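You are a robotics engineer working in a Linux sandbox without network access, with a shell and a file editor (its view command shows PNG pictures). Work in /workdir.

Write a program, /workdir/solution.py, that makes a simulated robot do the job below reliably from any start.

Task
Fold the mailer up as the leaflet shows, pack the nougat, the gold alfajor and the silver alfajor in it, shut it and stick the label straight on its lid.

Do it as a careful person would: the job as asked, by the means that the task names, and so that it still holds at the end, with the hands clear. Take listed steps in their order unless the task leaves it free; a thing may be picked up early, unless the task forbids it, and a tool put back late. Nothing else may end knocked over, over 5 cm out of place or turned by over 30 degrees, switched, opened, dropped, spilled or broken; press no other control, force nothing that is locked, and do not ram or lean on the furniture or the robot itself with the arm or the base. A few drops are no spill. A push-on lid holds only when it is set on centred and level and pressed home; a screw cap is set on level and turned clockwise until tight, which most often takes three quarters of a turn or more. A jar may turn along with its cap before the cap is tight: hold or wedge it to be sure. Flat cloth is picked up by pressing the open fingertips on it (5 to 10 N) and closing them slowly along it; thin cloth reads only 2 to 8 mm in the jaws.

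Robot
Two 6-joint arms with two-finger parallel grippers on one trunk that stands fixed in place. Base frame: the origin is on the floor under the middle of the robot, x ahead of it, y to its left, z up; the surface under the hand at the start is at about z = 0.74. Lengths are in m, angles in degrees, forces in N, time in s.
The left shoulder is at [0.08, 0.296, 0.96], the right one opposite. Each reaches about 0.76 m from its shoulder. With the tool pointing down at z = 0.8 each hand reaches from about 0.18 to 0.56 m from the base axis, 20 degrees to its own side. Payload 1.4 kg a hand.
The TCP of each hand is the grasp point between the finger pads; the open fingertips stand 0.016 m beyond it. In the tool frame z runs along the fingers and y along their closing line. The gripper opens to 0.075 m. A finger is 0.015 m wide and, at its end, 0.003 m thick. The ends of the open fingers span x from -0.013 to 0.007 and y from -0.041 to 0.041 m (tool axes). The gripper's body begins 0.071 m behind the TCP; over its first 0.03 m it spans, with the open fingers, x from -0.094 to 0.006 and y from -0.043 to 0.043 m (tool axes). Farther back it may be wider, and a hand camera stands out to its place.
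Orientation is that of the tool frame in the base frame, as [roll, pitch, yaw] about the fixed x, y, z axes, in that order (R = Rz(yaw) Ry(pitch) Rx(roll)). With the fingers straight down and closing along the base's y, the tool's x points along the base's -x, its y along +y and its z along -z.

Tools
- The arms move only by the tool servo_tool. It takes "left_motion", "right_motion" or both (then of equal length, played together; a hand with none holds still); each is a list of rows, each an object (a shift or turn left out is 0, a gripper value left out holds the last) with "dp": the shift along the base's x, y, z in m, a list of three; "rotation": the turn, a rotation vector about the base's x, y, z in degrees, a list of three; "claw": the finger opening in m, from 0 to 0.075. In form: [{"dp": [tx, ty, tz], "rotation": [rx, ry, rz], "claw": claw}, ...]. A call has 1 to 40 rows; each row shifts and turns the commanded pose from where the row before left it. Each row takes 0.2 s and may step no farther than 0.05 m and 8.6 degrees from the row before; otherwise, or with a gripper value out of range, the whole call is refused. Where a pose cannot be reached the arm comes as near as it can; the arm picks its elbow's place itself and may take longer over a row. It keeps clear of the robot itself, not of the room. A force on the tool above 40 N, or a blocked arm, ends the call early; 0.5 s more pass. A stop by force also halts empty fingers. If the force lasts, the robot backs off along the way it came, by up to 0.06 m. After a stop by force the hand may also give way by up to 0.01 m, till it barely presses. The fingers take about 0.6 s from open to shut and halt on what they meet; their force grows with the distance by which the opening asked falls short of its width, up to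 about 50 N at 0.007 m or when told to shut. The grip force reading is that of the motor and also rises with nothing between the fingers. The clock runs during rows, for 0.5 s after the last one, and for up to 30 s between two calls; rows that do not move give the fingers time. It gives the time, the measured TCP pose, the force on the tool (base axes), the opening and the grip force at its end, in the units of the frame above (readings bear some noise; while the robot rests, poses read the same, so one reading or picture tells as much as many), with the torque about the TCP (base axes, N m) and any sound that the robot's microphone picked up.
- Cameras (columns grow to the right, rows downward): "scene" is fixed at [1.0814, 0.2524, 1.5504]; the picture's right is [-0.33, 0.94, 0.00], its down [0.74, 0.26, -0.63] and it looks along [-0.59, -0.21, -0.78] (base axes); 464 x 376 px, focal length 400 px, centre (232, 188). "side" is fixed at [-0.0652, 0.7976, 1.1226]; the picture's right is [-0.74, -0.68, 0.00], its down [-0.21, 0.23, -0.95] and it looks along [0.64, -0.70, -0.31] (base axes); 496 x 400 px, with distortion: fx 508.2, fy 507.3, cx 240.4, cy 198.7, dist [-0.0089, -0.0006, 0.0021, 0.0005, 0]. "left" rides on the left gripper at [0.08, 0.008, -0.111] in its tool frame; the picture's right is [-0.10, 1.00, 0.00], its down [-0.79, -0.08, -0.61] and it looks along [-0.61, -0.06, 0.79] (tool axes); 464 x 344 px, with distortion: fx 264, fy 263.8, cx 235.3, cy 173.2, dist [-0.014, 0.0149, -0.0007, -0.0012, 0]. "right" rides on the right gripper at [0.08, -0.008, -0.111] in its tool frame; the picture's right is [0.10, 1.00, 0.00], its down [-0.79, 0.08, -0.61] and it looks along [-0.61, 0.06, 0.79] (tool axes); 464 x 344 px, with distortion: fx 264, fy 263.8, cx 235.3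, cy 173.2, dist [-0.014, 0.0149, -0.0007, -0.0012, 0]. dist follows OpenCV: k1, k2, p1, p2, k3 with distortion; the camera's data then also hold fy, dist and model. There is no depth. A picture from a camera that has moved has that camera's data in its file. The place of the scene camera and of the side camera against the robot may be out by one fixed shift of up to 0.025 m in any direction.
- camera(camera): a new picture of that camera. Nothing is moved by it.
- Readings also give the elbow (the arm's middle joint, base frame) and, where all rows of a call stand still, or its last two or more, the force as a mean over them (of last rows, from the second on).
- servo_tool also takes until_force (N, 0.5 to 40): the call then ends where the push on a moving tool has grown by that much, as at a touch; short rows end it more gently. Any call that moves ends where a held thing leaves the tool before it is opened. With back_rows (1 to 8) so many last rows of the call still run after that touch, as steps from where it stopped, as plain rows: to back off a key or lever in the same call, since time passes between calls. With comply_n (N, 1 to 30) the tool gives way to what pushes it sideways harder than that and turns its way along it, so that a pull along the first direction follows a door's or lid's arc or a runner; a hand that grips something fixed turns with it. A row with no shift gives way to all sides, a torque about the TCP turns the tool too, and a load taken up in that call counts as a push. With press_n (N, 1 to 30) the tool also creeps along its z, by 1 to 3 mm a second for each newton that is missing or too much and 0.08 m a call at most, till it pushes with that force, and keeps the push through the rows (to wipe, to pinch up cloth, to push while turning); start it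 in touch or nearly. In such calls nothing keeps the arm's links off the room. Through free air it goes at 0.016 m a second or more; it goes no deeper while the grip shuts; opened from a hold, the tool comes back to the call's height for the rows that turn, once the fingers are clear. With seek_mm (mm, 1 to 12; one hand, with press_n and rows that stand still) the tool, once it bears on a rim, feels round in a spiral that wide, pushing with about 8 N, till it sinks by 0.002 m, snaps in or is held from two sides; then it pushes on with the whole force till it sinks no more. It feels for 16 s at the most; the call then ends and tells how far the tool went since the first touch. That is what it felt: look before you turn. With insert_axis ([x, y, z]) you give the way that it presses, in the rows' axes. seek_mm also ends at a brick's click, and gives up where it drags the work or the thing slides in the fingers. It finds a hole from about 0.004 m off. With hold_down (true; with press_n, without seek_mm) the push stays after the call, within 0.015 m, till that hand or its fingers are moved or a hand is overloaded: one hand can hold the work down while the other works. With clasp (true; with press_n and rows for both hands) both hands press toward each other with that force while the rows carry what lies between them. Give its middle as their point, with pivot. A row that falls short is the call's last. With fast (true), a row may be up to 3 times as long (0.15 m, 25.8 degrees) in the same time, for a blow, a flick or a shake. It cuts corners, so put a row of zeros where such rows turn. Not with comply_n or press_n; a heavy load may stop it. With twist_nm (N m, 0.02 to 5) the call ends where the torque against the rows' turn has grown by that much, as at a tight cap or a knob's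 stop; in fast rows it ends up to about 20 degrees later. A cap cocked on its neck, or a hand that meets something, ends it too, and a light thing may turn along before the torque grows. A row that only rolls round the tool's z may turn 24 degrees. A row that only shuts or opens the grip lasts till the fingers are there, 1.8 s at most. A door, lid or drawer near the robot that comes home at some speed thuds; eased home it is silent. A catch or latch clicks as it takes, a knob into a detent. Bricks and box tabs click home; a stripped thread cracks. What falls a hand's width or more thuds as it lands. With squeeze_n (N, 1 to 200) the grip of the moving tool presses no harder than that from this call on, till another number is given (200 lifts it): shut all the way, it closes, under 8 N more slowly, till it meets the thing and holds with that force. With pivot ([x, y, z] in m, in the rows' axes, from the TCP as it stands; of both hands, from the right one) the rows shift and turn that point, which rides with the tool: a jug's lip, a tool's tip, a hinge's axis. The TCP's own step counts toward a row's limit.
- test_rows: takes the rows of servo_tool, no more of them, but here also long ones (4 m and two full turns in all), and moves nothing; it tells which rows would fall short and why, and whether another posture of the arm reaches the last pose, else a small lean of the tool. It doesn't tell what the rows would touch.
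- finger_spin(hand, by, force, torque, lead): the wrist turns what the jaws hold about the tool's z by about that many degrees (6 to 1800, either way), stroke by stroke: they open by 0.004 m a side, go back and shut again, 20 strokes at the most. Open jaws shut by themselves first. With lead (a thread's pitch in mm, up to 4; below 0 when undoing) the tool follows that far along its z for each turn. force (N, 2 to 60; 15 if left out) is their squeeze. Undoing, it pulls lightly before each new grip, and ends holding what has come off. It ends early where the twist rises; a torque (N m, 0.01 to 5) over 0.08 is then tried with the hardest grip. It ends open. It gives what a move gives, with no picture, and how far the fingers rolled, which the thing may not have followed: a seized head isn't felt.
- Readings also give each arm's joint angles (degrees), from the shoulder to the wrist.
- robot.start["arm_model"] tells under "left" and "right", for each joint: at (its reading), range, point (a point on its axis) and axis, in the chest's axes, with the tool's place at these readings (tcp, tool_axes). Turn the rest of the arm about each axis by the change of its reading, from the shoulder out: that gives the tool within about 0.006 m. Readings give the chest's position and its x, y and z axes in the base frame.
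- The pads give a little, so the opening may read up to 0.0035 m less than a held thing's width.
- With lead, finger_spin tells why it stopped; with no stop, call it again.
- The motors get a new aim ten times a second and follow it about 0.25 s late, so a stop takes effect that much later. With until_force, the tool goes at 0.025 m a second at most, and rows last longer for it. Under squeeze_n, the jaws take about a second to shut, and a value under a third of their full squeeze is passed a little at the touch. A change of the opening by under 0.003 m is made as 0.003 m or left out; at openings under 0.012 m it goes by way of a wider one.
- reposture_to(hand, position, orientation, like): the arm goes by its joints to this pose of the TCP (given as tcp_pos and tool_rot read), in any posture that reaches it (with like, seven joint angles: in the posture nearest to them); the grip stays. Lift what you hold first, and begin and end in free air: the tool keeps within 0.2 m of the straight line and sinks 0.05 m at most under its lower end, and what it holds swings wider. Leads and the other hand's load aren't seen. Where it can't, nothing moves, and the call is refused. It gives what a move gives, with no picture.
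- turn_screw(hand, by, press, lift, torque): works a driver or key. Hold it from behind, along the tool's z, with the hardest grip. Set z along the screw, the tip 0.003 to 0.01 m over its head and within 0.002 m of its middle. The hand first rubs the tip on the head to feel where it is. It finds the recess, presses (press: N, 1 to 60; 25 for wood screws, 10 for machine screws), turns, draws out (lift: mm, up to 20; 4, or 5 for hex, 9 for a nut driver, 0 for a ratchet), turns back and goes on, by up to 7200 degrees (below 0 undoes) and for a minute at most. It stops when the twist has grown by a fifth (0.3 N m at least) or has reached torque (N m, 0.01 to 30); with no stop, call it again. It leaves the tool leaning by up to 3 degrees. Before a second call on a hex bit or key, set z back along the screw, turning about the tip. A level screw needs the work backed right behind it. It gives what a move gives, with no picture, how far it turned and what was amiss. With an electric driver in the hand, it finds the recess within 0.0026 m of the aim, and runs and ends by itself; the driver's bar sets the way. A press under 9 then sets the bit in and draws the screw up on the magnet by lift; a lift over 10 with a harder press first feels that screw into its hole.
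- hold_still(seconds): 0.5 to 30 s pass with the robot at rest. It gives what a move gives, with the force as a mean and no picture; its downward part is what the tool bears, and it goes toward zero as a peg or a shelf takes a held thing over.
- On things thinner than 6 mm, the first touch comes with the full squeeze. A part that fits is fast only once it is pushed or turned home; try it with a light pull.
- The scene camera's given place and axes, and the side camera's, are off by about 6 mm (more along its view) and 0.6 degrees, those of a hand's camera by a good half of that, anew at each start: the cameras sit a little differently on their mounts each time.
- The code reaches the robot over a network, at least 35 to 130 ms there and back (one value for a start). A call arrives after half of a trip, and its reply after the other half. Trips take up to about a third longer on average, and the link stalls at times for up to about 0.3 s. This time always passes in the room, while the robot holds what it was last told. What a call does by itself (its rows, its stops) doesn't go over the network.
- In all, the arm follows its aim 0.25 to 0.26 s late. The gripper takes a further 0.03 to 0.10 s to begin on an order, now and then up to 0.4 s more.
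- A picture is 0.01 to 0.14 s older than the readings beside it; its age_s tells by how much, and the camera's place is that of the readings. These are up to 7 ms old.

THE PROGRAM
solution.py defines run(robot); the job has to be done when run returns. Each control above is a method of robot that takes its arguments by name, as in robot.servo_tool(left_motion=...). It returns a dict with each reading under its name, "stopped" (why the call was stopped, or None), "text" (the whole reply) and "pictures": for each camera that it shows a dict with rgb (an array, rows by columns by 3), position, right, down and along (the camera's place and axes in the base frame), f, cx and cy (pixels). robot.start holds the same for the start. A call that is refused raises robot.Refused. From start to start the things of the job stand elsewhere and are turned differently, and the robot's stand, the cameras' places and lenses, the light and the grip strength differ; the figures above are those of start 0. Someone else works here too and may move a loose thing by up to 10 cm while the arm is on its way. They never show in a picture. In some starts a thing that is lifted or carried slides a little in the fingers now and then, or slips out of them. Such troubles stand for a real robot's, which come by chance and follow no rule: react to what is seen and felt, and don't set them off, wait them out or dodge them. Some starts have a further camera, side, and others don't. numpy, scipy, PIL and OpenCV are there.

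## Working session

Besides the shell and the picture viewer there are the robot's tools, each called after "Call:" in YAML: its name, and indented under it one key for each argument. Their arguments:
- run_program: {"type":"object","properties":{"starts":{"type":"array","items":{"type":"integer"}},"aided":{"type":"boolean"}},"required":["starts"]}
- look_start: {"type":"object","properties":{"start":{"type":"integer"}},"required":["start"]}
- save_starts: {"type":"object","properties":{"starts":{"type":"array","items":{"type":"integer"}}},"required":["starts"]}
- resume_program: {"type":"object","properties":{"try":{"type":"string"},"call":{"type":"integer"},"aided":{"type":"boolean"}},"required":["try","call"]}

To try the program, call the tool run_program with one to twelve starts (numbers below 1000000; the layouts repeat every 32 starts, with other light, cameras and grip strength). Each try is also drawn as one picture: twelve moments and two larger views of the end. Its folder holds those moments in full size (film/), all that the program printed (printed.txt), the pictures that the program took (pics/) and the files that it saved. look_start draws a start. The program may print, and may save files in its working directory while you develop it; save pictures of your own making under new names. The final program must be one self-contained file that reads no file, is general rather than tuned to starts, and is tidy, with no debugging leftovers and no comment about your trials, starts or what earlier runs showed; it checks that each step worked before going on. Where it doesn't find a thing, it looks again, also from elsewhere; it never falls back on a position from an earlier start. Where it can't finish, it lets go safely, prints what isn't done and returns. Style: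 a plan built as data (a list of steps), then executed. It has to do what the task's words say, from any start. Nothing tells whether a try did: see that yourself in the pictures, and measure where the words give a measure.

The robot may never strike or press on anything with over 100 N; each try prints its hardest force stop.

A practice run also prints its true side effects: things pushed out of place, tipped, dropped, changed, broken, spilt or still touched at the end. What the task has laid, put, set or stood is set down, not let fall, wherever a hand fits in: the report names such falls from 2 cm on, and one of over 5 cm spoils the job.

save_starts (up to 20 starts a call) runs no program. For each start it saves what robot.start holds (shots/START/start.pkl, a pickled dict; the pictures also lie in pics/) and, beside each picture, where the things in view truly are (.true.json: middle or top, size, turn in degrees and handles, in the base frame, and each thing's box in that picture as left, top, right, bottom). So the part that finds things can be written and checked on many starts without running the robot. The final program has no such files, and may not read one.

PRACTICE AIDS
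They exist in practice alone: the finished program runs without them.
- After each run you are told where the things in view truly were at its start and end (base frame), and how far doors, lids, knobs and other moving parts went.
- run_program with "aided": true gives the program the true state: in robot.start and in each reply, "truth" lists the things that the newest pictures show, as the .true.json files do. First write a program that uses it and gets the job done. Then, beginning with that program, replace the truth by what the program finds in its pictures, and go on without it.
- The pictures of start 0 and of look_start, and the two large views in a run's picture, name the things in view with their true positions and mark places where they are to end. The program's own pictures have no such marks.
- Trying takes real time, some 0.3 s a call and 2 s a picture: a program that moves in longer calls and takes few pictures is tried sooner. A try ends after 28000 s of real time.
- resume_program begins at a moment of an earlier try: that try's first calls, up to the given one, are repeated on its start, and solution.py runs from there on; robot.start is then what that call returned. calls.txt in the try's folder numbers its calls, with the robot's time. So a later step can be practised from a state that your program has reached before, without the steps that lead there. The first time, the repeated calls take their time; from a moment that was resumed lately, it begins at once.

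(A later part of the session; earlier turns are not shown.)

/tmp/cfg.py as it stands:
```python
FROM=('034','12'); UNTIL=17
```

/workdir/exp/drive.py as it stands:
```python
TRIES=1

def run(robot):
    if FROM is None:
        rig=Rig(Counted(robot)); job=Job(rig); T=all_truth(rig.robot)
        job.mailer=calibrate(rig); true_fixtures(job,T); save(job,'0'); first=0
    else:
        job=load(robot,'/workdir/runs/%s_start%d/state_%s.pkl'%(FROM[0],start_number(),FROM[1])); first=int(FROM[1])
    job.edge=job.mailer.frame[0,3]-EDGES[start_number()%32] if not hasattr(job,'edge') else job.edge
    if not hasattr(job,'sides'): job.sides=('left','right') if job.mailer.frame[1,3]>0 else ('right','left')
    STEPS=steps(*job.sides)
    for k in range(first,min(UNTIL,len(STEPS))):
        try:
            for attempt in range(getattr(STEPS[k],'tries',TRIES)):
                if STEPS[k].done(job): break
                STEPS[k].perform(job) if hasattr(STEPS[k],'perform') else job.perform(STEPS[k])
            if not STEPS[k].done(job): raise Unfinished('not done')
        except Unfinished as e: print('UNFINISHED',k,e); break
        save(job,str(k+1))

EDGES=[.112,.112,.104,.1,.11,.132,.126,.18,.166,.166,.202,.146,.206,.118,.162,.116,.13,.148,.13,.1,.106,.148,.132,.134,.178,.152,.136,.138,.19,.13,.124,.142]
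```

```bash
cd /workdir; ls; wc -l src/*.py exp/*.py devhead.py; cat go.sh build.sh
```

```text
build.sh
dev.py
devhead.py
exp
go.sh
lay.py
mont.py
pics
runs
shots
solution.py
src
start0
up.py
v
   187 src/a_geom.py
   143 src/b_model.py
   314 src/c_vision.py
   282 src/d_robot.py
   100 src/e_calib.py
   183 src/f_plan.py
    88 src/g_job.py
   440 src/h_fold.py
    15 exp/arms.py
    26 exp/arms_a.py
    20 exp/arms_b.py
    21 exp/body.py
    53 exp/body2.py
    24 exp/body3.py
    11 exp/cal.py
    19 exp/cal1.py
    34 exp/cal2.py
    21 exp/col.py
    21 exp/drive.py
    13 exp/edge.py
     8 exp/find1.py
    17 exp/finger.py
    43 exp/finger2.py
    23 exp/grip.py
    22 exp/ident.py
    21 exp/ident_a.py
    21 exp/ident_b.py
    30 exp/offline.py
   109 exp/old_crease.py
    65 exp/outline.py
    19 exp/p1.py
    23 exp/p10.py
    27 exp/p2.py
    40 exp/p3.py
    36 exp/p4.py
    10 exp/p5.py
    17 exp/p6.py
    29 exp/p7.py
    20 exp/p8.py
    24 exp/p9.py
    23 exp/r1.py
    44 exp/servo1.py
    14 exp/steps.py
    16 exp/top.py
   105 devhead.py
  2821 total
#!/bin/bash
# go.sh UNTIL [RUN STATE] : build the driver
cd /workdir
if [ -z "$2" ]; then echo "FROM=None; UNTIL=$1" > /tmp/cfg.py; else echo "FROM=('$2','$3'); UNTIL=$1" > /tmp/cfg.py; grep -H "== saved $3 " runs/$2_start*/printed.txt; fi
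./build.sh exp/steps.py /tmp/cfg.py exp/drive.py
#!/bin/bash
# build.sh exp/x.py : dev build
cd /workdir; cat src/*.py devhead.py "$@" > solution.py; python3 -c "import ast;ast.parse(open('solution.py').read())"
```

```bash
cd /workdir; cat src/a_geom.py src/b_model.py src/c_vision.py
```

```text
import copy
import math

import cv2
import numpy as np
from scipy.optimize import least_squares
from scipy.spatial.transform import Rotation

# ---------------------------------------------------------------- geometry

EX, EY, EZ = np.eye(3)


def vec(*a):
    return np.array(a, float)


def unit(v):
    v = np.asarray(v, float)
    return v / max(np.linalg.norm(v), 1e-12)


def skew(v):
    return np.array([[0, -v[2], v[1]], [v[2], 0, -v[0]], [-v[1], v[0], 0]])


def rot_exp(v):
    """Rotation matrix of a rotation vector in radians."""
    angle = math.sqrt(v[0] * v[0] + v[1] * v[1] + v[2] * v[2])
    if angle < 1e-12:
        return np.eye(3)
    k = skew(v) / angle
    return np.eye(3) + math.sin(angle) * k + (1 - math.cos(angle)) * (k @ k)


def rot_log(r):
    return cv2.Rodrigues(np.ascontiguousarray(r))[0].ravel() if np.trace(r) < 2.99 else \
        0.5 * vec(r[2, 1] - r[1, 2], r[0, 2] - r[2, 0], r[1, 0] - r[0, 1])


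def rot(axis, degrees):
    """Rotation about an axis, or an array of them for an array of angles."""
    k, angle = skew(unit(axis)), np.radians(degrees)[..., None, None]
    return np.eye(3) + np.sin(angle) * k + (1 - np.cos(angle)) * (k @ k)


def turned(r, v):
    return (r @ np.asarray(v, float)[..., None])[..., 0]


def pose(p=(0, 0, 0), r=np.eye(3)):
    """A pose from a place and axes, or an array of poses from arrays of them."""
    p = np.asarray(p, float)
    t = np.zeros(np.broadcast_shapes(p.shape[:-1], r.shape[:-2]) + (4, 4))
    t[..., :3, :3], t[..., :3, 3], t[..., 3, 3] = r, p, 1
    return t


def inv(t):
    return pose(-t[:3, :3].T @ t[:3, 3], t[:3, :3].T)


def apply(t, points):
    return np.asarray(points, float) @ t[:3, :3].T + t[:3, 3]


def turn_about(point, axis, degrees):
    r = rot(axis, degrees)
    return pose(point - turned(r, point), r)


def gap(a, b):
    """Shift and rotation vector that lead from pose a to pose b."""
    return np.r_[b[:3, 3] - a[:3, 3], rot_log(b[:3, :3] @ a[:3, :3].T)]


def nudge(t, d):
    return pose(t[:3, 3] + d[:3], rot_exp(d[3:]) @ t[:3, :3])


def yaw_of(t):
    return math.degrees(math.atan2(t[1, 0], t[0, 0]))


def wrap(degrees, period=360.0):
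    return (degrees + period / 2) % period - period / 2


DOWN = np.diag([-1.0, 1.0, -1.0])


class Chain:
    """Kinematics of one arm, from the model that the robot gives; angles in radians."""

    JOINTS = [0, 1, 3, 4, 5, 6]

    def __init__(self, model, chest):
        self.at = np.radians(model["at"])[self.JOINTS]
        self.low, self.high = np.radians(model["range"])[self.JOINTS].T
        self.points = np.array(model["point"])[self.JOINTS] + chest
        self.axes = np.array([unit(a) for a in np.array(model["axis"])[self.JOINTS]])
        u, _, vt = np.linalg.svd(np.array(model["tool_axes"]).T)
        self.tool = pose(np.array(model["tcp"]) + chest, u @ vt)
        wrist = self.points[5] + self.axes[5] * ((self.points[4] - self.points[5]) @ self.axes[5])
        self.wrist = apply(inv(self.tool), wrist)
        self.bones = np.linalg.norm(np.diff([*self.points[1:4], wrist], axis=0), axis=1)
        self.sense = np.where([1, 0, 0, 0, 1, 1], -self.axes[0, 2], 1)
        self.zero = np.zeros(6)
        self.zero = self.at - self.postures(self.tool)[0]

    def postures(self, tools):
        """Joint angles for an array of poses, with the places of shoulder, elbow and both wrist motors.
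        Beyond the arm's reach the elbow's angle goes on falling."""
        x, y, z = np.moveaxis(tools[..., :3, :3], -1, 0)
        wrist = tools[..., :3, 3] + turned(tools[..., :3, :3], self.wrist)
        azimuth = np.arctan2(wrist[..., 1] - self.points[0, 1], wrist[..., 0] - self.points[0, 0])
        ahead = np.stack([np.cos(azimuth), np.sin(azimuth), 0 * azimuth], -1)
        aside = np.cross(EZ, ahead)
        pitch = np.arctan2((z * ahead).sum(-1), -z[..., 2])
        along = ahead * np.sin(pitch)[..., None] - EZ * np.cos(pitch)[..., None]
        shoulder = self.points[0] * (1, 1, 0) + EZ * self.points[1, 2] + ahead * np.linalg.norm((self.points[1] - self.points[0])[:2])
        upper, fore, short = self.bones
        span = wrist - short * along - shoulder
        cosine = ((span ** 2).sum(-1) - upper ** 2 - fore ** 2) / (2 * upper * fore)
        bend = np.arccos(np.clip(cosine, -1, 1))
        rise = np.arctan2((span * ahead).sum(-1), span[..., 2]) - np.arctan2(fore * np.sin(bend), upper + fore * np.cos(bend))
        elbow = shoulder + upper * (ahead * np.sin(rise)[..., None] + EZ * np.cos(rise)[..., None])
        fifth = np.cross(along, aside)
        q = np.stack([-azimuth, rise, bend - 6 * np.maximum(cosine - 1, 0), np.pi - pitch - rise - bend,
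                      np.arcsin(np.clip((z * aside).sum(-1), -1, 1)), np.arctan2(-(fifth * y).sum(-1), -(fifth * x).sum(-1))], -1)
        return q * self.sense + self.zero, np.stack([shoulder, elbow, shoulder + span, wrist + 0.075 * fifth], -2)

    def tools(self, q):
        """The tool's poses for an array of joint angles."""
        out = self.tool
        for i in reversed(range(6)):
            out = turn_about(self.points[i], self.axes[i], np.degrees(q[..., i] - self.at[i])) @ out
        return out

    def frames(self, q):
        """Point and axis of each joint, and the tool's pose."""
        r, t = np.eye(3), np.zeros(3)
        points, axes = np.empty((6, 3)), np.empty((6, 3))
        for i in range(6):
            points[i], axes[i] = r @ self.points[i] + t, r @ self.axes[i]
            step = rot_exp(self.axes[i] * (q[i] - self.at[i]))
            t = t + r @ (self.points[i] - step @ self.points[i])
            r = r @ step
        return points, axes, pose(t, r) @ self.tool

    def forward(self, q):
        return self.frames(q)[2]

    def jacobian(self, q):
        points, axes, tool = self.frames(q)
        return np.vstack([np.cross(axes, tool[:3, 3] - points).T, axes.T]), tool

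    def load(self, q):
        """The torque of the arm's own weight about each joint, in N m."""
        points, axes, tool = self.frames(q)
        centres = [(points[1] + points[2]) / 2, (points[2] + points[3]) / 2, points[4], points[5], apply(tool, (-0.04, 0, -0.1))]
        weights = 9.81 * vec(1.47, 0.98, 0.47, 0.4, 0.7)
        torque = np.zeros(6)
        for j in range(1, 6):
            arm = weights[j - 1:] @ (centres[j - 1:] - points[j])
            torque[j] = arm[0] * axes[j, 1] - arm[1] * axes[j, 0]
        return torque

    def inverse(self, target, q, limits=(-np.inf, np.inf), rounds=40):
        """Joint angles nearest to the target pose, and what is left of the way in m."""
        weight = vec(1, 1, 1, 0.2, 0.2, 0.2)
        q = np.array(q, float)
        for _ in range(rounds):
            jac, tool = self.jacobian(q)
            error = gap(tool, target) * weight
            if np.linalg.norm(error) < 2e-5:
                break
            jac = jac * weight[:, None]
            step = np.linalg.solve(jac.T @ jac + 1e-4 * np.eye(6), jac.T @ error)
            pinned = (q + step < limits[0]) & (q <= limits[0]) | (q + step > limits[1]) & (q >= limits[1])
            if pinned.any():
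                jac = jac * ~pinned
                step = np.linalg.solve(jac.T @ jac + 1e-4 * np.eye(6), jac.T @ error)
            q = np.clip(q + step / max(1.0, np.abs(step).max() / 0.4), *limits)
            if np.abs(step).max() < 1e-5:
                break
        return q, float(np.linalg.norm(error))


# ---------------------------------------------------------------- the mailer's shape
# Its frame: origin in the middle of the base, x toward the lid, y to the left, z up.

CARD = 0.003
HALF_DEPTH, HALF_WIDTH, HEIGHT = 0.054, 0.0833, 0.0727
LID_HINGE, FLAP_HINGE = HALF_DEPTH + HEIGHT, 0.2311
SIDES = {"left": 1, "right": -1}


def blank_panels():
    """Each panel of the flat blank: parent, a point of its crease, the way it extends, outline."""

    def mirrored(half):
        return half + [(u, -v) for u, v in reversed(half) if v]

    slot = [(0.0175, 0.074), (0.0395, 0.074), (0.0395, 0.0785), (0.0175, 0.0785)]
    ear = [(0.0565, 0.080), (0.1245, 0.080), (0.1228, 0.105), (0.110, 0.1288), (0.061, 0.1288), (0.0572, 0.125)]
    inner = [(0.052, 0.1631), (0.0505, 0.2335), (0.038, 0.2335), (0.037, 0.2375), (0.020, 0.2375), (0.019, 0.2335)]
    wing = [(0.128, 0.0723), (0.226, 0.0723), (0.203, 0.135), (0.173, 0.135), (0.160, 0.126), (0.148, 0.114),
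            (0.139, 0.102), (0.133, 0.090)]
    panels = {
        "base": (None, (0, 0), (1, 0), mirrored([(-HALF_DEPTH, HALF_WIDTH), (HALF_DEPTH, HALF_WIDTH)])),
        "front": ("base", (-HALF_DEPTH, 0), (-1, 0), mirrored(
            [(-0.1155, 0), (-0.1185, 0.0078), (-0.1264, 0.011), (-0.1264, 0.080), (-HALF_DEPTH, 0.080)])),
        "back": ("base", (HALF_DEPTH, 0), (1, 0), mirrored([(HALF_DEPTH, 0.080), (LID_HINGE, 0.080)])),
        "lid": ("back", (LID_HINGE, 0), (1, 0), mirrored([(LID_HINGE, 0.0723), (FLAP_HINGE, 0.0723)])),
        "flap": ("lid", (FLAP_HINGE, 0), (1, 0), mirrored(
            [(FLAP_HINGE, 0.0665), (0.278, 0.0665), (0.288, 0.0638), (0.295, 0.0565), (0.2977, 0.0465)])),
    }
    holes = []
    for side, s in SIDES.items():
        parts = {
            "front ear": ("front", 0.080, [(-u, v) for u, v in ear]),
            "back ear": ("back", 0.080, ear),
            "outer": ("base", HALF_WIDTH, [(-0.0555, HALF_WIDTH), (0.0555, HALF_WIDTH), (0.0555, 0.1563), (-0.0555, 0.1563)]),
            "top": (side + " outer", 0.1563, [(-0.052, 0.1563), (0.052, 0.1563), (0.052, 0.1631), (-0.052, 0.1631)]),
            "inner": (side + " top", 0.1631, inner + [(-u, v) for u, v in reversed(inner)]),
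            "wing": ("lid", 0.0723, wing),
        }
        for part, (parent, crease, outline) in parts.items():
            panels[side + " " + part] = (parent, (0, s * crease), (0, s), [(u, s * v) for u, v in outline])
        holes += [[(k * u, s * v) for u, v in slot] for k in (1, -1)]
    return panels, holes


PANELS, SLOTS = blank_panels()
NAMES = list(PANELS)
INDEX = {name: i for i, name in enumerate(NAMES)}
PARENT = [INDEX.get(PANELS[n][0], -1) for n in NAMES]
OUTLINES = [np.array([corner + (0,) for corner in PANELS[n][3]], float) for n in NAMES]
CREASE_POINT = np.array([PANELS[n][1] + (0,) for n in NAMES], float)
CREASE_AXIS = np.array([np.cross(PANELS[n][2] + (0,), EZ) for n in NAMES])


def carried_by():
    """[i, j] tells whether folding crease j moves panel i."""
    table = np.zeros((len(NAMES), len(NAMES)), bool)
    for i in range(len(NAMES)):
        j = i
        while j > 0:
            table[i, j] = True
            j = PARENT[j]
    return table


CARRIED = carried_by()
MAP_ORIGIN, MAP_STEP = vec(-0.135, -0.245), 0.0005


def panel_map():
    """The flat blank as a raster of panel numbers, -1 beside it."""
    image = np.full((981, 881), 255, np.uint8)
    for value, outline in [(i, PANELS[n][3]) for i, n in enumerate(NAMES)] + [(255, s) for s in SLOTS]:
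        cv2.fillPoly(image, [np.round((np.array(outline) - MAP_ORIGIN) / MAP_STEP * 8).astype(np.int32)], value, shift=3)
    return image.astype(np.int8)


PANEL_MAP = panel_map()


def outline_samples(step=0.004):
    """Points along every panel's outline: panel number, point and outward normal in the flat blank."""
    owner, points, normals = [], [], []
    for i, outline, inward in [(i, PANELS[n][3], 1) for i, n in enumerate(NAMES)] + [(0, s, -1) for s in SLOTS]:
        corners = np.array(outline)
        following = np.roll(corners, -1, 0)
        sense = inward * np.sign(np.sum(corners[:, 0] * following[:, 1] - corners[:, 1] * following[:, 0]))
        for a, b in zip(corners, following):
            count = int(np.linalg.norm(b - a) / step)
            along = unit(b - a)
            for k in range(count):
                owner.append(i)
                points.append([*(a + (b - a) * (k + 0.5) / count), 0])
                normals.append([sense * along[1], -sense * along[0], 0])
    return np.array(owner), np.array(points), np.array(normals)


EDGE_OWNER, EDGE_POINT, EDGE_NORMAL = outline_samples()


class Mailer:
    """Where the mailer is and how far each crease is folded, in degrees."""

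    def __init__(self, frame, angles=None):
        self.frame = frame
        self.angles = np.zeros(len(NAMES)) if angles is None else np.array(angles, float)

    def __getitem__(self, name):
        return self.angles[INDEX[name]]

    def folded(self, changes):
        other = Mailer(self.frame.copy(), self.angles)
        for name, angle in changes.items():
            other.angles[INDEX[name]] = angle
        return other

    def moved(self, motion):
        return Mailer(motion @ self.frame, self.angles)

    def poses(self):
        """For each panel, the transform from the flat blank into the base frame."""
        out = [self.frame]
        for i in range(1, len(NAMES)):
            out.append(out[PARENT[i]] @ turn_about(CREASE_POINT[i], CREASE_AXIS[i], self.angles[i]))
        return np.array(out)

    def point(self, panel, u, v, w=0.0):
        return apply(self.poses()[INDEX[panel]], (u, v, w))


def cast(poses, eye, targets):
    """For rays from the eye through the targets: the first panel met (-1 for none) and how far along."""
    first, reach = np.full(len(targets), -1), np.full(len(targets), np.inf)
    for i, panel in enumerate(poses):
        origin = (eye - panel[:3, 3]) @ panel[:3, :3]
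        rays = (targets - eye) @ panel[:3, :3]
        t = -origin[2] / np.where(np.abs(rays[:, 2]) < 1e-9, 1e-9, rays[:, 2])
        cell = np.clip(np.round((origin[:2] + t[:, None] * rays[:, :2] - MAP_ORIGIN) / MAP_STEP), 0, (880, 980)).astype(int)
        hit = (PANEL_MAP[cell[:, 1], cell[:, 0]] == i) & (t > 0) & (t < reach)
        first[hit], reach[hit] = i, t[hit]
    return first, reach


# ---------------------------------------------------------------- pictures

def box_corners(xs, ys, zs):
    return [(x, y, z) for x in xs for y in ys for z in zs]


# A finger's cross sections in the tool frame: z, least x, greatest x, thickness.
FINGER_SECTIONS = [(0.016, -0.007, 0.007, 0.003), (-0.011, -0.028, 0.007, 0.007), (-0.045, -0.056, 0.008, 0.020),
                   (-0.064, -0.098, 0.008, 0.024), (-0.080, -0.098, 0.008, 0.024)]


def gripper_pieces(opening):
    """Convex pieces of a gripper in its tool frame; the last two are the camera and its boom."""
    pieces = []
    for s in (1, -1):
        rings = [box_corners((back, front), (s * opening / 2, s * (opening / 2 + thick)), (z,))
                 for z, back, front, thick in FINGER_SECTIONS]
        pieces += [a + b for a, b in zip(rings, rings[1:])]
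    pieces.append(box_corners((-0.096, 0.007), (-0.043, 0.043), (-0.071, -0.098)))
    pieces.append(box_corners((-0.096, -0.014), (-0.030, 0.030), (-0.098, -0.200)))
    pieces.append(box_corners((-0.014, 0.085), (-0.013, 0.013), (-0.118, -0.138)))
    pieces.append(box_corners((0.078, 0.112), (-0.022, 0.022), (-0.102, -0.136)))
    return [np.array(p) for p in pieces]


def sample(image, xy):
    """Bilinear samples of an image at an array (rows, columns, 2) of pixel places."""
< truncated lines 360-370 >
...cture["cx"], picture["cy"])
        self.dist = np.array(picture.get("dist", np.zeros(5)), float)
        u, _, vt = np.linalg.svd(np.array([picture["right"], picture["down"], picture["along"]]).T)
        self.given = pose(picture["position"], u @ vt)
        self.expect(self.given, np.diag([0.015] * 3 + [0.012] * 3) ** 2)
        smooth = cv2.GaussianBlur(self.rgb, (0, 0), 0.7)
        self.green = np.log((smooth[..., 1] + 8) / (smooth[..., 0] + 8))
        self.card_green = 0.53
        self.hidden = np.zeros((self.height, self.width), np.uint8)

    def expect(self, camera, covariance):
        self.prior, self.pose, self.covariance = camera, camera.copy(), covariance

    @property
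    def teal(self):
        """About 1 on the card, 0 on grey things and below 0 on wood."""
        return 1 + (self.green - np.float32(self.card_green)) / np.float32(0.5)

    def project(self, points):
        """Pixel places and depths."""
        local = (np.atleast_2d(points) - self.pose[:3, 3]) @ self.pose[:3, :3]
        depth = local[:, 2]
        x, y = np.clip(local[:, :2] / np.maximum(depth, 1e-3)[:, None], -3, 3).T
        k1, k2, p1, p2, k3 = self.dist
        r2 = np.minimum(x * x + y * y, 2.0)
        radial = 1 + r2 * (k1 + r2 * (k2 + r2 * k3))
        bent = np.c_[x * radial + 2 * p1 * x * y + p2 * (r2 + 2 * x * x), y * radial + p1 * (r2 + 2 * y * y) + 2 * p2 * x * y]
        return bent * self.focal + self.centre, depth

    def rays(self, pixels):
        """Directions in the base frame, of depth 1."""
        matrix = np.array([[self.focal[0], 0, self.centre[0]], [0, self.focal[1], self.centre[1]], [0, 0, 1]])
        flat = cv2.undistortPoints(np.asarray(pixels, float).reshape(-1, 1, 2), matrix, self.dist).reshape(-1, 2)
        return np.c_[flat, np.ones(len(flat))] @ self.pose[:3, :3].T

    def on_level(self, pixels, z):
        rays = self.rays(pixels)
        return self.pose[:3, 3] + rays * ((z - self.pose[2, 3]) / rays[:, 2])[:, None]

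    def within(self, pixels, border=0):
        return (pixels >= border).all(-1) & (pixels <= vec(self.width, self.height) - 1 - border).all(-1)

    def hide(self, corners, margin):
        """Marks what a convex body covers."""
        pixels, depth = self.project(corners)
        if depth.max() < 0.02:
            return
        near = depth > 0.01
        hull = cv2.convexHull(np.round(pixels[near]).astype(np.int32))
        cv2.fillConvexPoly(self.hidden, hull, 1)
        cv2.polylines(self.hidden, [hull], True, 1, int(np.clip(2 * margin * self.focal[0] / depth[near].mean(), 1, 80)))

    def steepness(self, points, normals):
        """How fast a pixel moves along its normal when the point moves."""
        local = (points - self.pose[:3, 3]) @ self.pose[:3, :3]
        n = normals * self.focal
        inner = np.c_[n, -(n * local[:, :2]).sum(1) / local[:, 2]] / local[:, 2:]
        return inner @ self.pose[:3, :3].T


def outline_in(view, poses):
    """The part of the mailer's silhouette that the view should show: panel, point, pixel and its outward normal."""
    turned = poses[EDGE_OWNER, :3, :3]
    points = np.einsum("nij,nj->ni", turned, EDGE_POINT) + poses[EDGE_OWNER, :3, 3]
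    outward, face = np.einsum("nij,nj->ni", turned, EDGE_NORMAL), turned[:, :, 2]
    eye = view.pose[:3, 3]
    sight = points - eye
    across = np.cross(np.cross(face, outward), sight)
    across *= (np.sign((across * outward).sum(1)) / (np.linalg.norm(across, axis=1) + 1e-12))[:, None]
    points = points + face * (np.sign((across * face).sum(1)) * CARD / 2)[:, None]
    pixels, depth = view.project(points)
    keep = view.within(pixels, 4) & (depth > 0.03)
    owner, points, pixels, depth, across, outward, face = (
        a[keep] for a in (EDGE_OWNER, points, pixels, depth, across, outward, face))
    pixel_size = (depth / view.focal[0])[:, None]
    along = view.project(points + np.cross(face, outward) * 1e-3)[0] - pixels
    normals = np.c_[-along[:, 1], along[:, 0]]
    length = np.linalg.norm(along, axis=1)
    normals /= (length + 1e-9)[:, None]
    normals *= np.sign(((view.project(points + across * 1e-3)[0] - pixels) * normals).sum(1))[:, None]
    weight = np.minimum(length * pixel_size[:, 0] / 1e-3, 1) * np.minimum(0.004 / pixel_size[:, 0] / 3, 1)
    count = len(points)
    met = cast(poses, eye, np.vstack([points + across * pixel_size * k for k in (0.7, 3.0)]))[0]
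    free = (met[:count] < 0) & (met[count:] < 0) & (weight > 0.05)
    return tuple(a[free] for a in (owner, points, pixels, normals, weight))


def find_rims(view, pixels, normals, reach):
    """How far along each normal the card really ends, and where such an end was found."""
    steps = np.arange(-reach - 3, reach + 3.01, 0.5)
    places = pixels[:, None] + steps[None, :, None] * normals[:, None]
    teal = sample(view.teal, places)
    unseen = (sample(view.hidden, places) > 0) | ~view.within(places)
    n = len(steps) - 12
    part = lambda a, k: a[:, 6 + k:6 + k + n]
    ends = (part(teal, 0) > 0.3) & (part(teal, 1) <= 0.3) & (part(teal, 5) < 0.25)
    ends &= np.maximum(part(teal, -3), part(teal, -6)) > 0.55
    ends &= ~(part(unseen, -4) | part(unseen, 0) | part(unseen, 5))
    distance = np.where(ends, np.abs(steps[6:6 + n]), np.inf)
    rows, best = np.arange(len(pixels)), distance.argmin(1)
    found = np.isfinite(distance[rows, best])
    window = best[:, None] + np.arange(13)
    colours = sample(view.rgb, places[rows[:, None], window])
    inside, outside = colours[:, 1], colours[:, 12]
    change = outside - inside
    share = ((colours - inside[:, None]) * change[:, None]).sum(2) / ((change * change).sum(1)[:, None] + 1)
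    last = 11 - np.argmax(share[:, 11::-1] < 0.5, axis=1)
    a, b = share[rows, last], share[rows, last + 1]
    offset = steps[best + last] + 0.5 * np.clip((0.5 - a) / (b - a + 1e-6), 0, 1)
    seen = ~unseen[:, len(steps) // 2 - 4:len(steps) // 2 + 6].any(1)
    return offset, found, seen


class Fit:
    """Moves a guess of the mailer and the cameras' poses until the outlines agree with the pictures."""

    def __init__(self, views, guess, shift=0.0, turn=0.0, slack=None):
        self.views, self.guess = views, guess
        self.mailer = guess.folded({})
        spread = np.zeros(len(NAMES))
        for name, degrees in (slack or {}).items():
            spread[INDEX[name]] = math.radians(degrees)
        self.spread = np.maximum(np.r_[shift, shift, math.radians(turn), spread[1:]], 1e-6)
        self.size = len(self.spread)
        self.covariance, self.agreement, self.support = None, [], np.zeros(len(NAMES))

    def drift(self):
        """How far the estimate has moved from the guess."""
        moved = gap(self.guess.frame, self.mailer.frame)
        return np.concatenate([moved[[0, 1, 5]], np.radians(self.mailer.angles - self.guess.angles)[1:]]
                              + [gap(v.prior, v.pose) for v in self.views])

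    def step(self, reach):
        poses = self.mailer.poses()
        total = self.size + 6 * len(self.views)
        prior = np.zeros((total, total))
        prior[:self.size, :self.size] = np.diag(self.spread ** -2)
        pivots = np.einsum("nij,nj->ni", poses[:, :3, :3], CREASE_POINT) + poses[:, :3, 3]
        axes = np.einsum("nij,nj->ni", poses[:, :3, :3], CREASE_AXIS)
        blocks, misses, weights = [np.zeros((0, total))], [np.zeros(0)], [np.zeros(0)]
        self.agreement, self.support = [], np.zeros(len(NAMES))
        for k, view in enumerate(self.views):
            own = slice(self.size + 6 * k, self.size + 6 * k + 6)
            prior[own, own] = np.linalg.inv(view.covariance)
            owner, points, pixels, normals, weight = outline_in(view, poses)
            if not len(points):
                self.agreement.append((0, 0))
                continue
            offset, found, seen = find_rims(view, pixels, normals, reach)
            close = found & (np.abs(offset) < 1.5)
            self.agreement.append((int(close.sum()), int((seen | close).sum())))
            np.add.at(self.support, owner[close], 1)
            owner, points, normals = owner[found], points[found], normals[found]
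            g = view.steepness(points, normals)
            rows = np.zeros((len(g), total))
            rows[:, :2] = g[:, :2]
            rows[:, 2] = np.cross(points - self.mailer.frame[:3, 3], g)[:, 2]
            lever = np.cross(axes[None], points[:, None] - pivots[None])
            rows[:, 3:self.size] = ((lever * g[:, None]).sum(2) * CARRIED[owner])[:, 1:]
            rows[:, own] = -np.c_[g, np.cross(points - view.pose[:3, 3], g)]
            blocks.append(rows)
            misses.append(offset[found])
            weights.append(weight[found])
        rows, miss, weight = np.vstack(blocks), np.concatenate(misses), np.concatenate(weights)
        scale, drift, change = max(0.7, reach / 4), self.drift(), np.zeros(total)
        for _ in range(3):
            robust = weight / (1 + ((miss - rows @ change) / scale) ** 2) / (2 * scale) ** 2
            normal = rows.T @ (rows * robust[:, None]) + prior
            change = np.linalg.solve(normal, rows.T @ (robust * miss) - prior @ drift)
        self.covariance = np.linalg.inv(normal)
        self.mailer.frame = nudge(self.mailer.frame, vec(change[0], change[1], 0, 0, 0, change[2]))
        self.mailer.angles[1:] += np.degrees(change[3:self.size])
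        for k, view in enumerate(self.views):
            view.pose = nudge(view.pose, change[self.size + 6 * k:self.size + 6 * k + 6])

    def run(self, reach=24):
        for r in (40, 40, 32, 24, 24, 16, 16, 12, 8, 8, 5, 5, 3, 3, 3):
            if r <= reach:
                self.step(r)
        return self

    def doubt(self, name):
        """Standard deviation of a crease's angle, in degrees."""
        return math.degrees(math.sqrt(self.covariance[2 + INDEX[name], 2 + INDEX[name]]))


def mismatch(views, mailer):
    """The area in m2 in which the views and the mailer's shape disagree on whether there is card."""
    area, poses = 0.0, mailer.poses()
    for view in views:
        drawn = np.zeros((view.height, view.width), np.uint8)
        for panel, outline in zip(poses, OUTLINES):
            pixels, depth = view.project(apply(panel, outline))
            if depth.min() > 0.02:
                cv2.fillPoly(drawn, [np.round(pixels * 4).astype(np.int32)], 1, shift=2)
        teal, seen = view.teal, view.hidden == 0
        wrong = (seen & (drawn > 0) & (teal < 0.15)).sum() + (seen & (drawn == 0) & (teal > 0.6)).sum()
        area += wrong * (np.linalg.norm(view.pose[:3, 3] - mailer.frame[:3, 3]) / view.focal[0]) ** 2
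    return area


FINGER_CONTOUR = np.array([(0.008, 0.0236, -0.055), (0.0066, 0.007, -0.0112), (0.0067, 0.0022, 0.0146),
                           (0.0067, -0.0004, 0.0146), (-0.0068, -0.0003, 0.0146), (-0.056, 0.0018, -0.045)])


def mount_from_fingers(views, nominal, opening):
    """The camera's true pose in the tool frame, from where its own fingers show in these views."""
    points, tangents = [], []
    for s in (1, -1):
        corners = FINGER_CONTOUR * (1, s, 1) + (0, s * opening / 2, 0)
        for a, b, count in zip(corners, corners[1:], (12, 8, 3, 5, 12)):
            points += [a + (b - a) * (k + 0.5) / count for k in range(count)]
            tangents += [unit(b - a)] * count
    points, tangents = np.array(points), np.array(tangents)
    slopes = [[cv2.Sobel(np.log(v.rgb + 8), cv2.CV_32F, *d) for d in ((1, 0), (0, 1))] for v in views]
    lens = copy.copy(views[0])
    spread = vec(0.0022, 0.0022, 0.004, 0.003, 0.003, 0.003)

    def pixels(x, at=points):
        lens.pose = nominal @ pose(x[:3], rot_exp(x[3:]))
        return lens.project(at)[0]

    def contrast(places, normals):
        return sum(np.sqrt(np.linalg.norm(sample(gx, places) * normals[..., :1] + sample(gy, places) * normals[..., 1:], axis=2))
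                   for gx, gy in slopes)

    x = np.zeros(6)
    start = pixels(x)
    along = pixels(x, points + tangents * 1e-4) - start
    normals = np.c_[-along[:, 1], along[:, 0]] / np.linalg.norm(along, axis=1)[:, None]
    shifts = np.stack(np.meshgrid(*[np.arange(-20, 21.0)] * 2), -1).reshape(-1, 2)
    goal = np.vstack([start[part] + shifts[contrast(start[part] + shifts[:, None], normals[None, part]).sum(1).argmax()]
                      for part in (slice(0, 40), slice(40, 80))])
    x = least_squares(lambda x: np.r_[(pixels(x) - goal).ravel() / 4, x / spread], x).x
    for reach in (3, 2, 2):
        steps = np.arange(-reach, reach + 0.01, 0.25)
        now = pixels(x)
        strength = contrast(now[:, None] + steps[None, :, None] * normals[:, None], normals[:, None]) ** 2
        weight = np.maximum(strength - 0.6 * strength.max(1, keepdims=True), 0)
        weight *= np.abs(steps - steps[strength.argmax(1)][:, None]) < 1.6
        goal = now + normals * ((weight * steps).sum(1) / (weight.sum(1) + 1e-9))[:, None]
        x = least_squares(lambda x: np.r_[((pixels(x) - goal) * normals).sum(1) / 0.5, x / spread], x, loss="soft_l1").x
    return nominal @ pose(x[:3], rot_exp(x[3:]))


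def card_colour(view):
    """The greenest colour that covers a good part of the view, which is the card's; None if there is none."""
    red, green, blue = view.rgb.transpose(2, 0, 1)
    likely = (green > 60) & (view.green > 0.33) & (blue < 1.3 * green) & (blue > 0.7 * green) & (view.hidden == 0)
    likely = cv2.erode(likely.astype(np.uint8), np.ones((5, 5), np.uint8)) > 0
    return float(np.percentile(view.green[likely], 55)) if likely.sum() > 800 else None


def find_blank(views, level):
    """A rough frame of the flat blank, by laying its shape over the table as the views show it."""
    cell = 0.005
    xs, ys = np.arange(-0.15, 1.15, cell), np.arange(-0.75, 0.85, cell)
    grid = np.stack(list(np.meshgrid(xs, ys, indexing="ij")) + [np.full((len(xs), len(ys)), level)], -1).reshape(-1, 3)
    votes = np.zeros((len(xs), len(ys)), np.float32)
    for view in views:
        pixels, depth = view.project(grid)
        pixels = pixels.reshape(len(xs), len(ys), 2)
        teal = sample(view.teal, pixels)
        seen = view.within(pixels) & (depth.reshape(teal.shape) > 0.05) & (sample(view.hidden, pixels) == 0)
        votes += seen * ((teal > 0.6) * 1.0 - (teal < -0.1) * 1.0).astype(np.float32)
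    half = 62
    offsets = np.stack(np.meshgrid(*[np.arange(-half, half + 1) * cell] * 2, indexing="ij"), -1)
    best = (-np.inf, None)
    for yaw in range(-180, 180, 3):
        shape = (sample((PANEL_MAP >= 0).astype(np.float32), (offsets @ rot(EZ, yaw)[:2, :2] - MAP_ORIGIN) / MAP_STEP))
        shape = 1.5 * shape - 0.5 * cv2.dilate(shape, np.ones((11, 11), np.uint8))
        _, score, _, (j, i) = cv2.minMaxLoc(cv2.matchTemplate(votes, shape, cv2.TM_CCORR))
        if score > best[0]:
            best = (score, pose((xs[i + half], ys[j + half], level), rot(EZ, yaw)))
    return best[1] if best[0] * cell ** 2 > 0.03 else None
```

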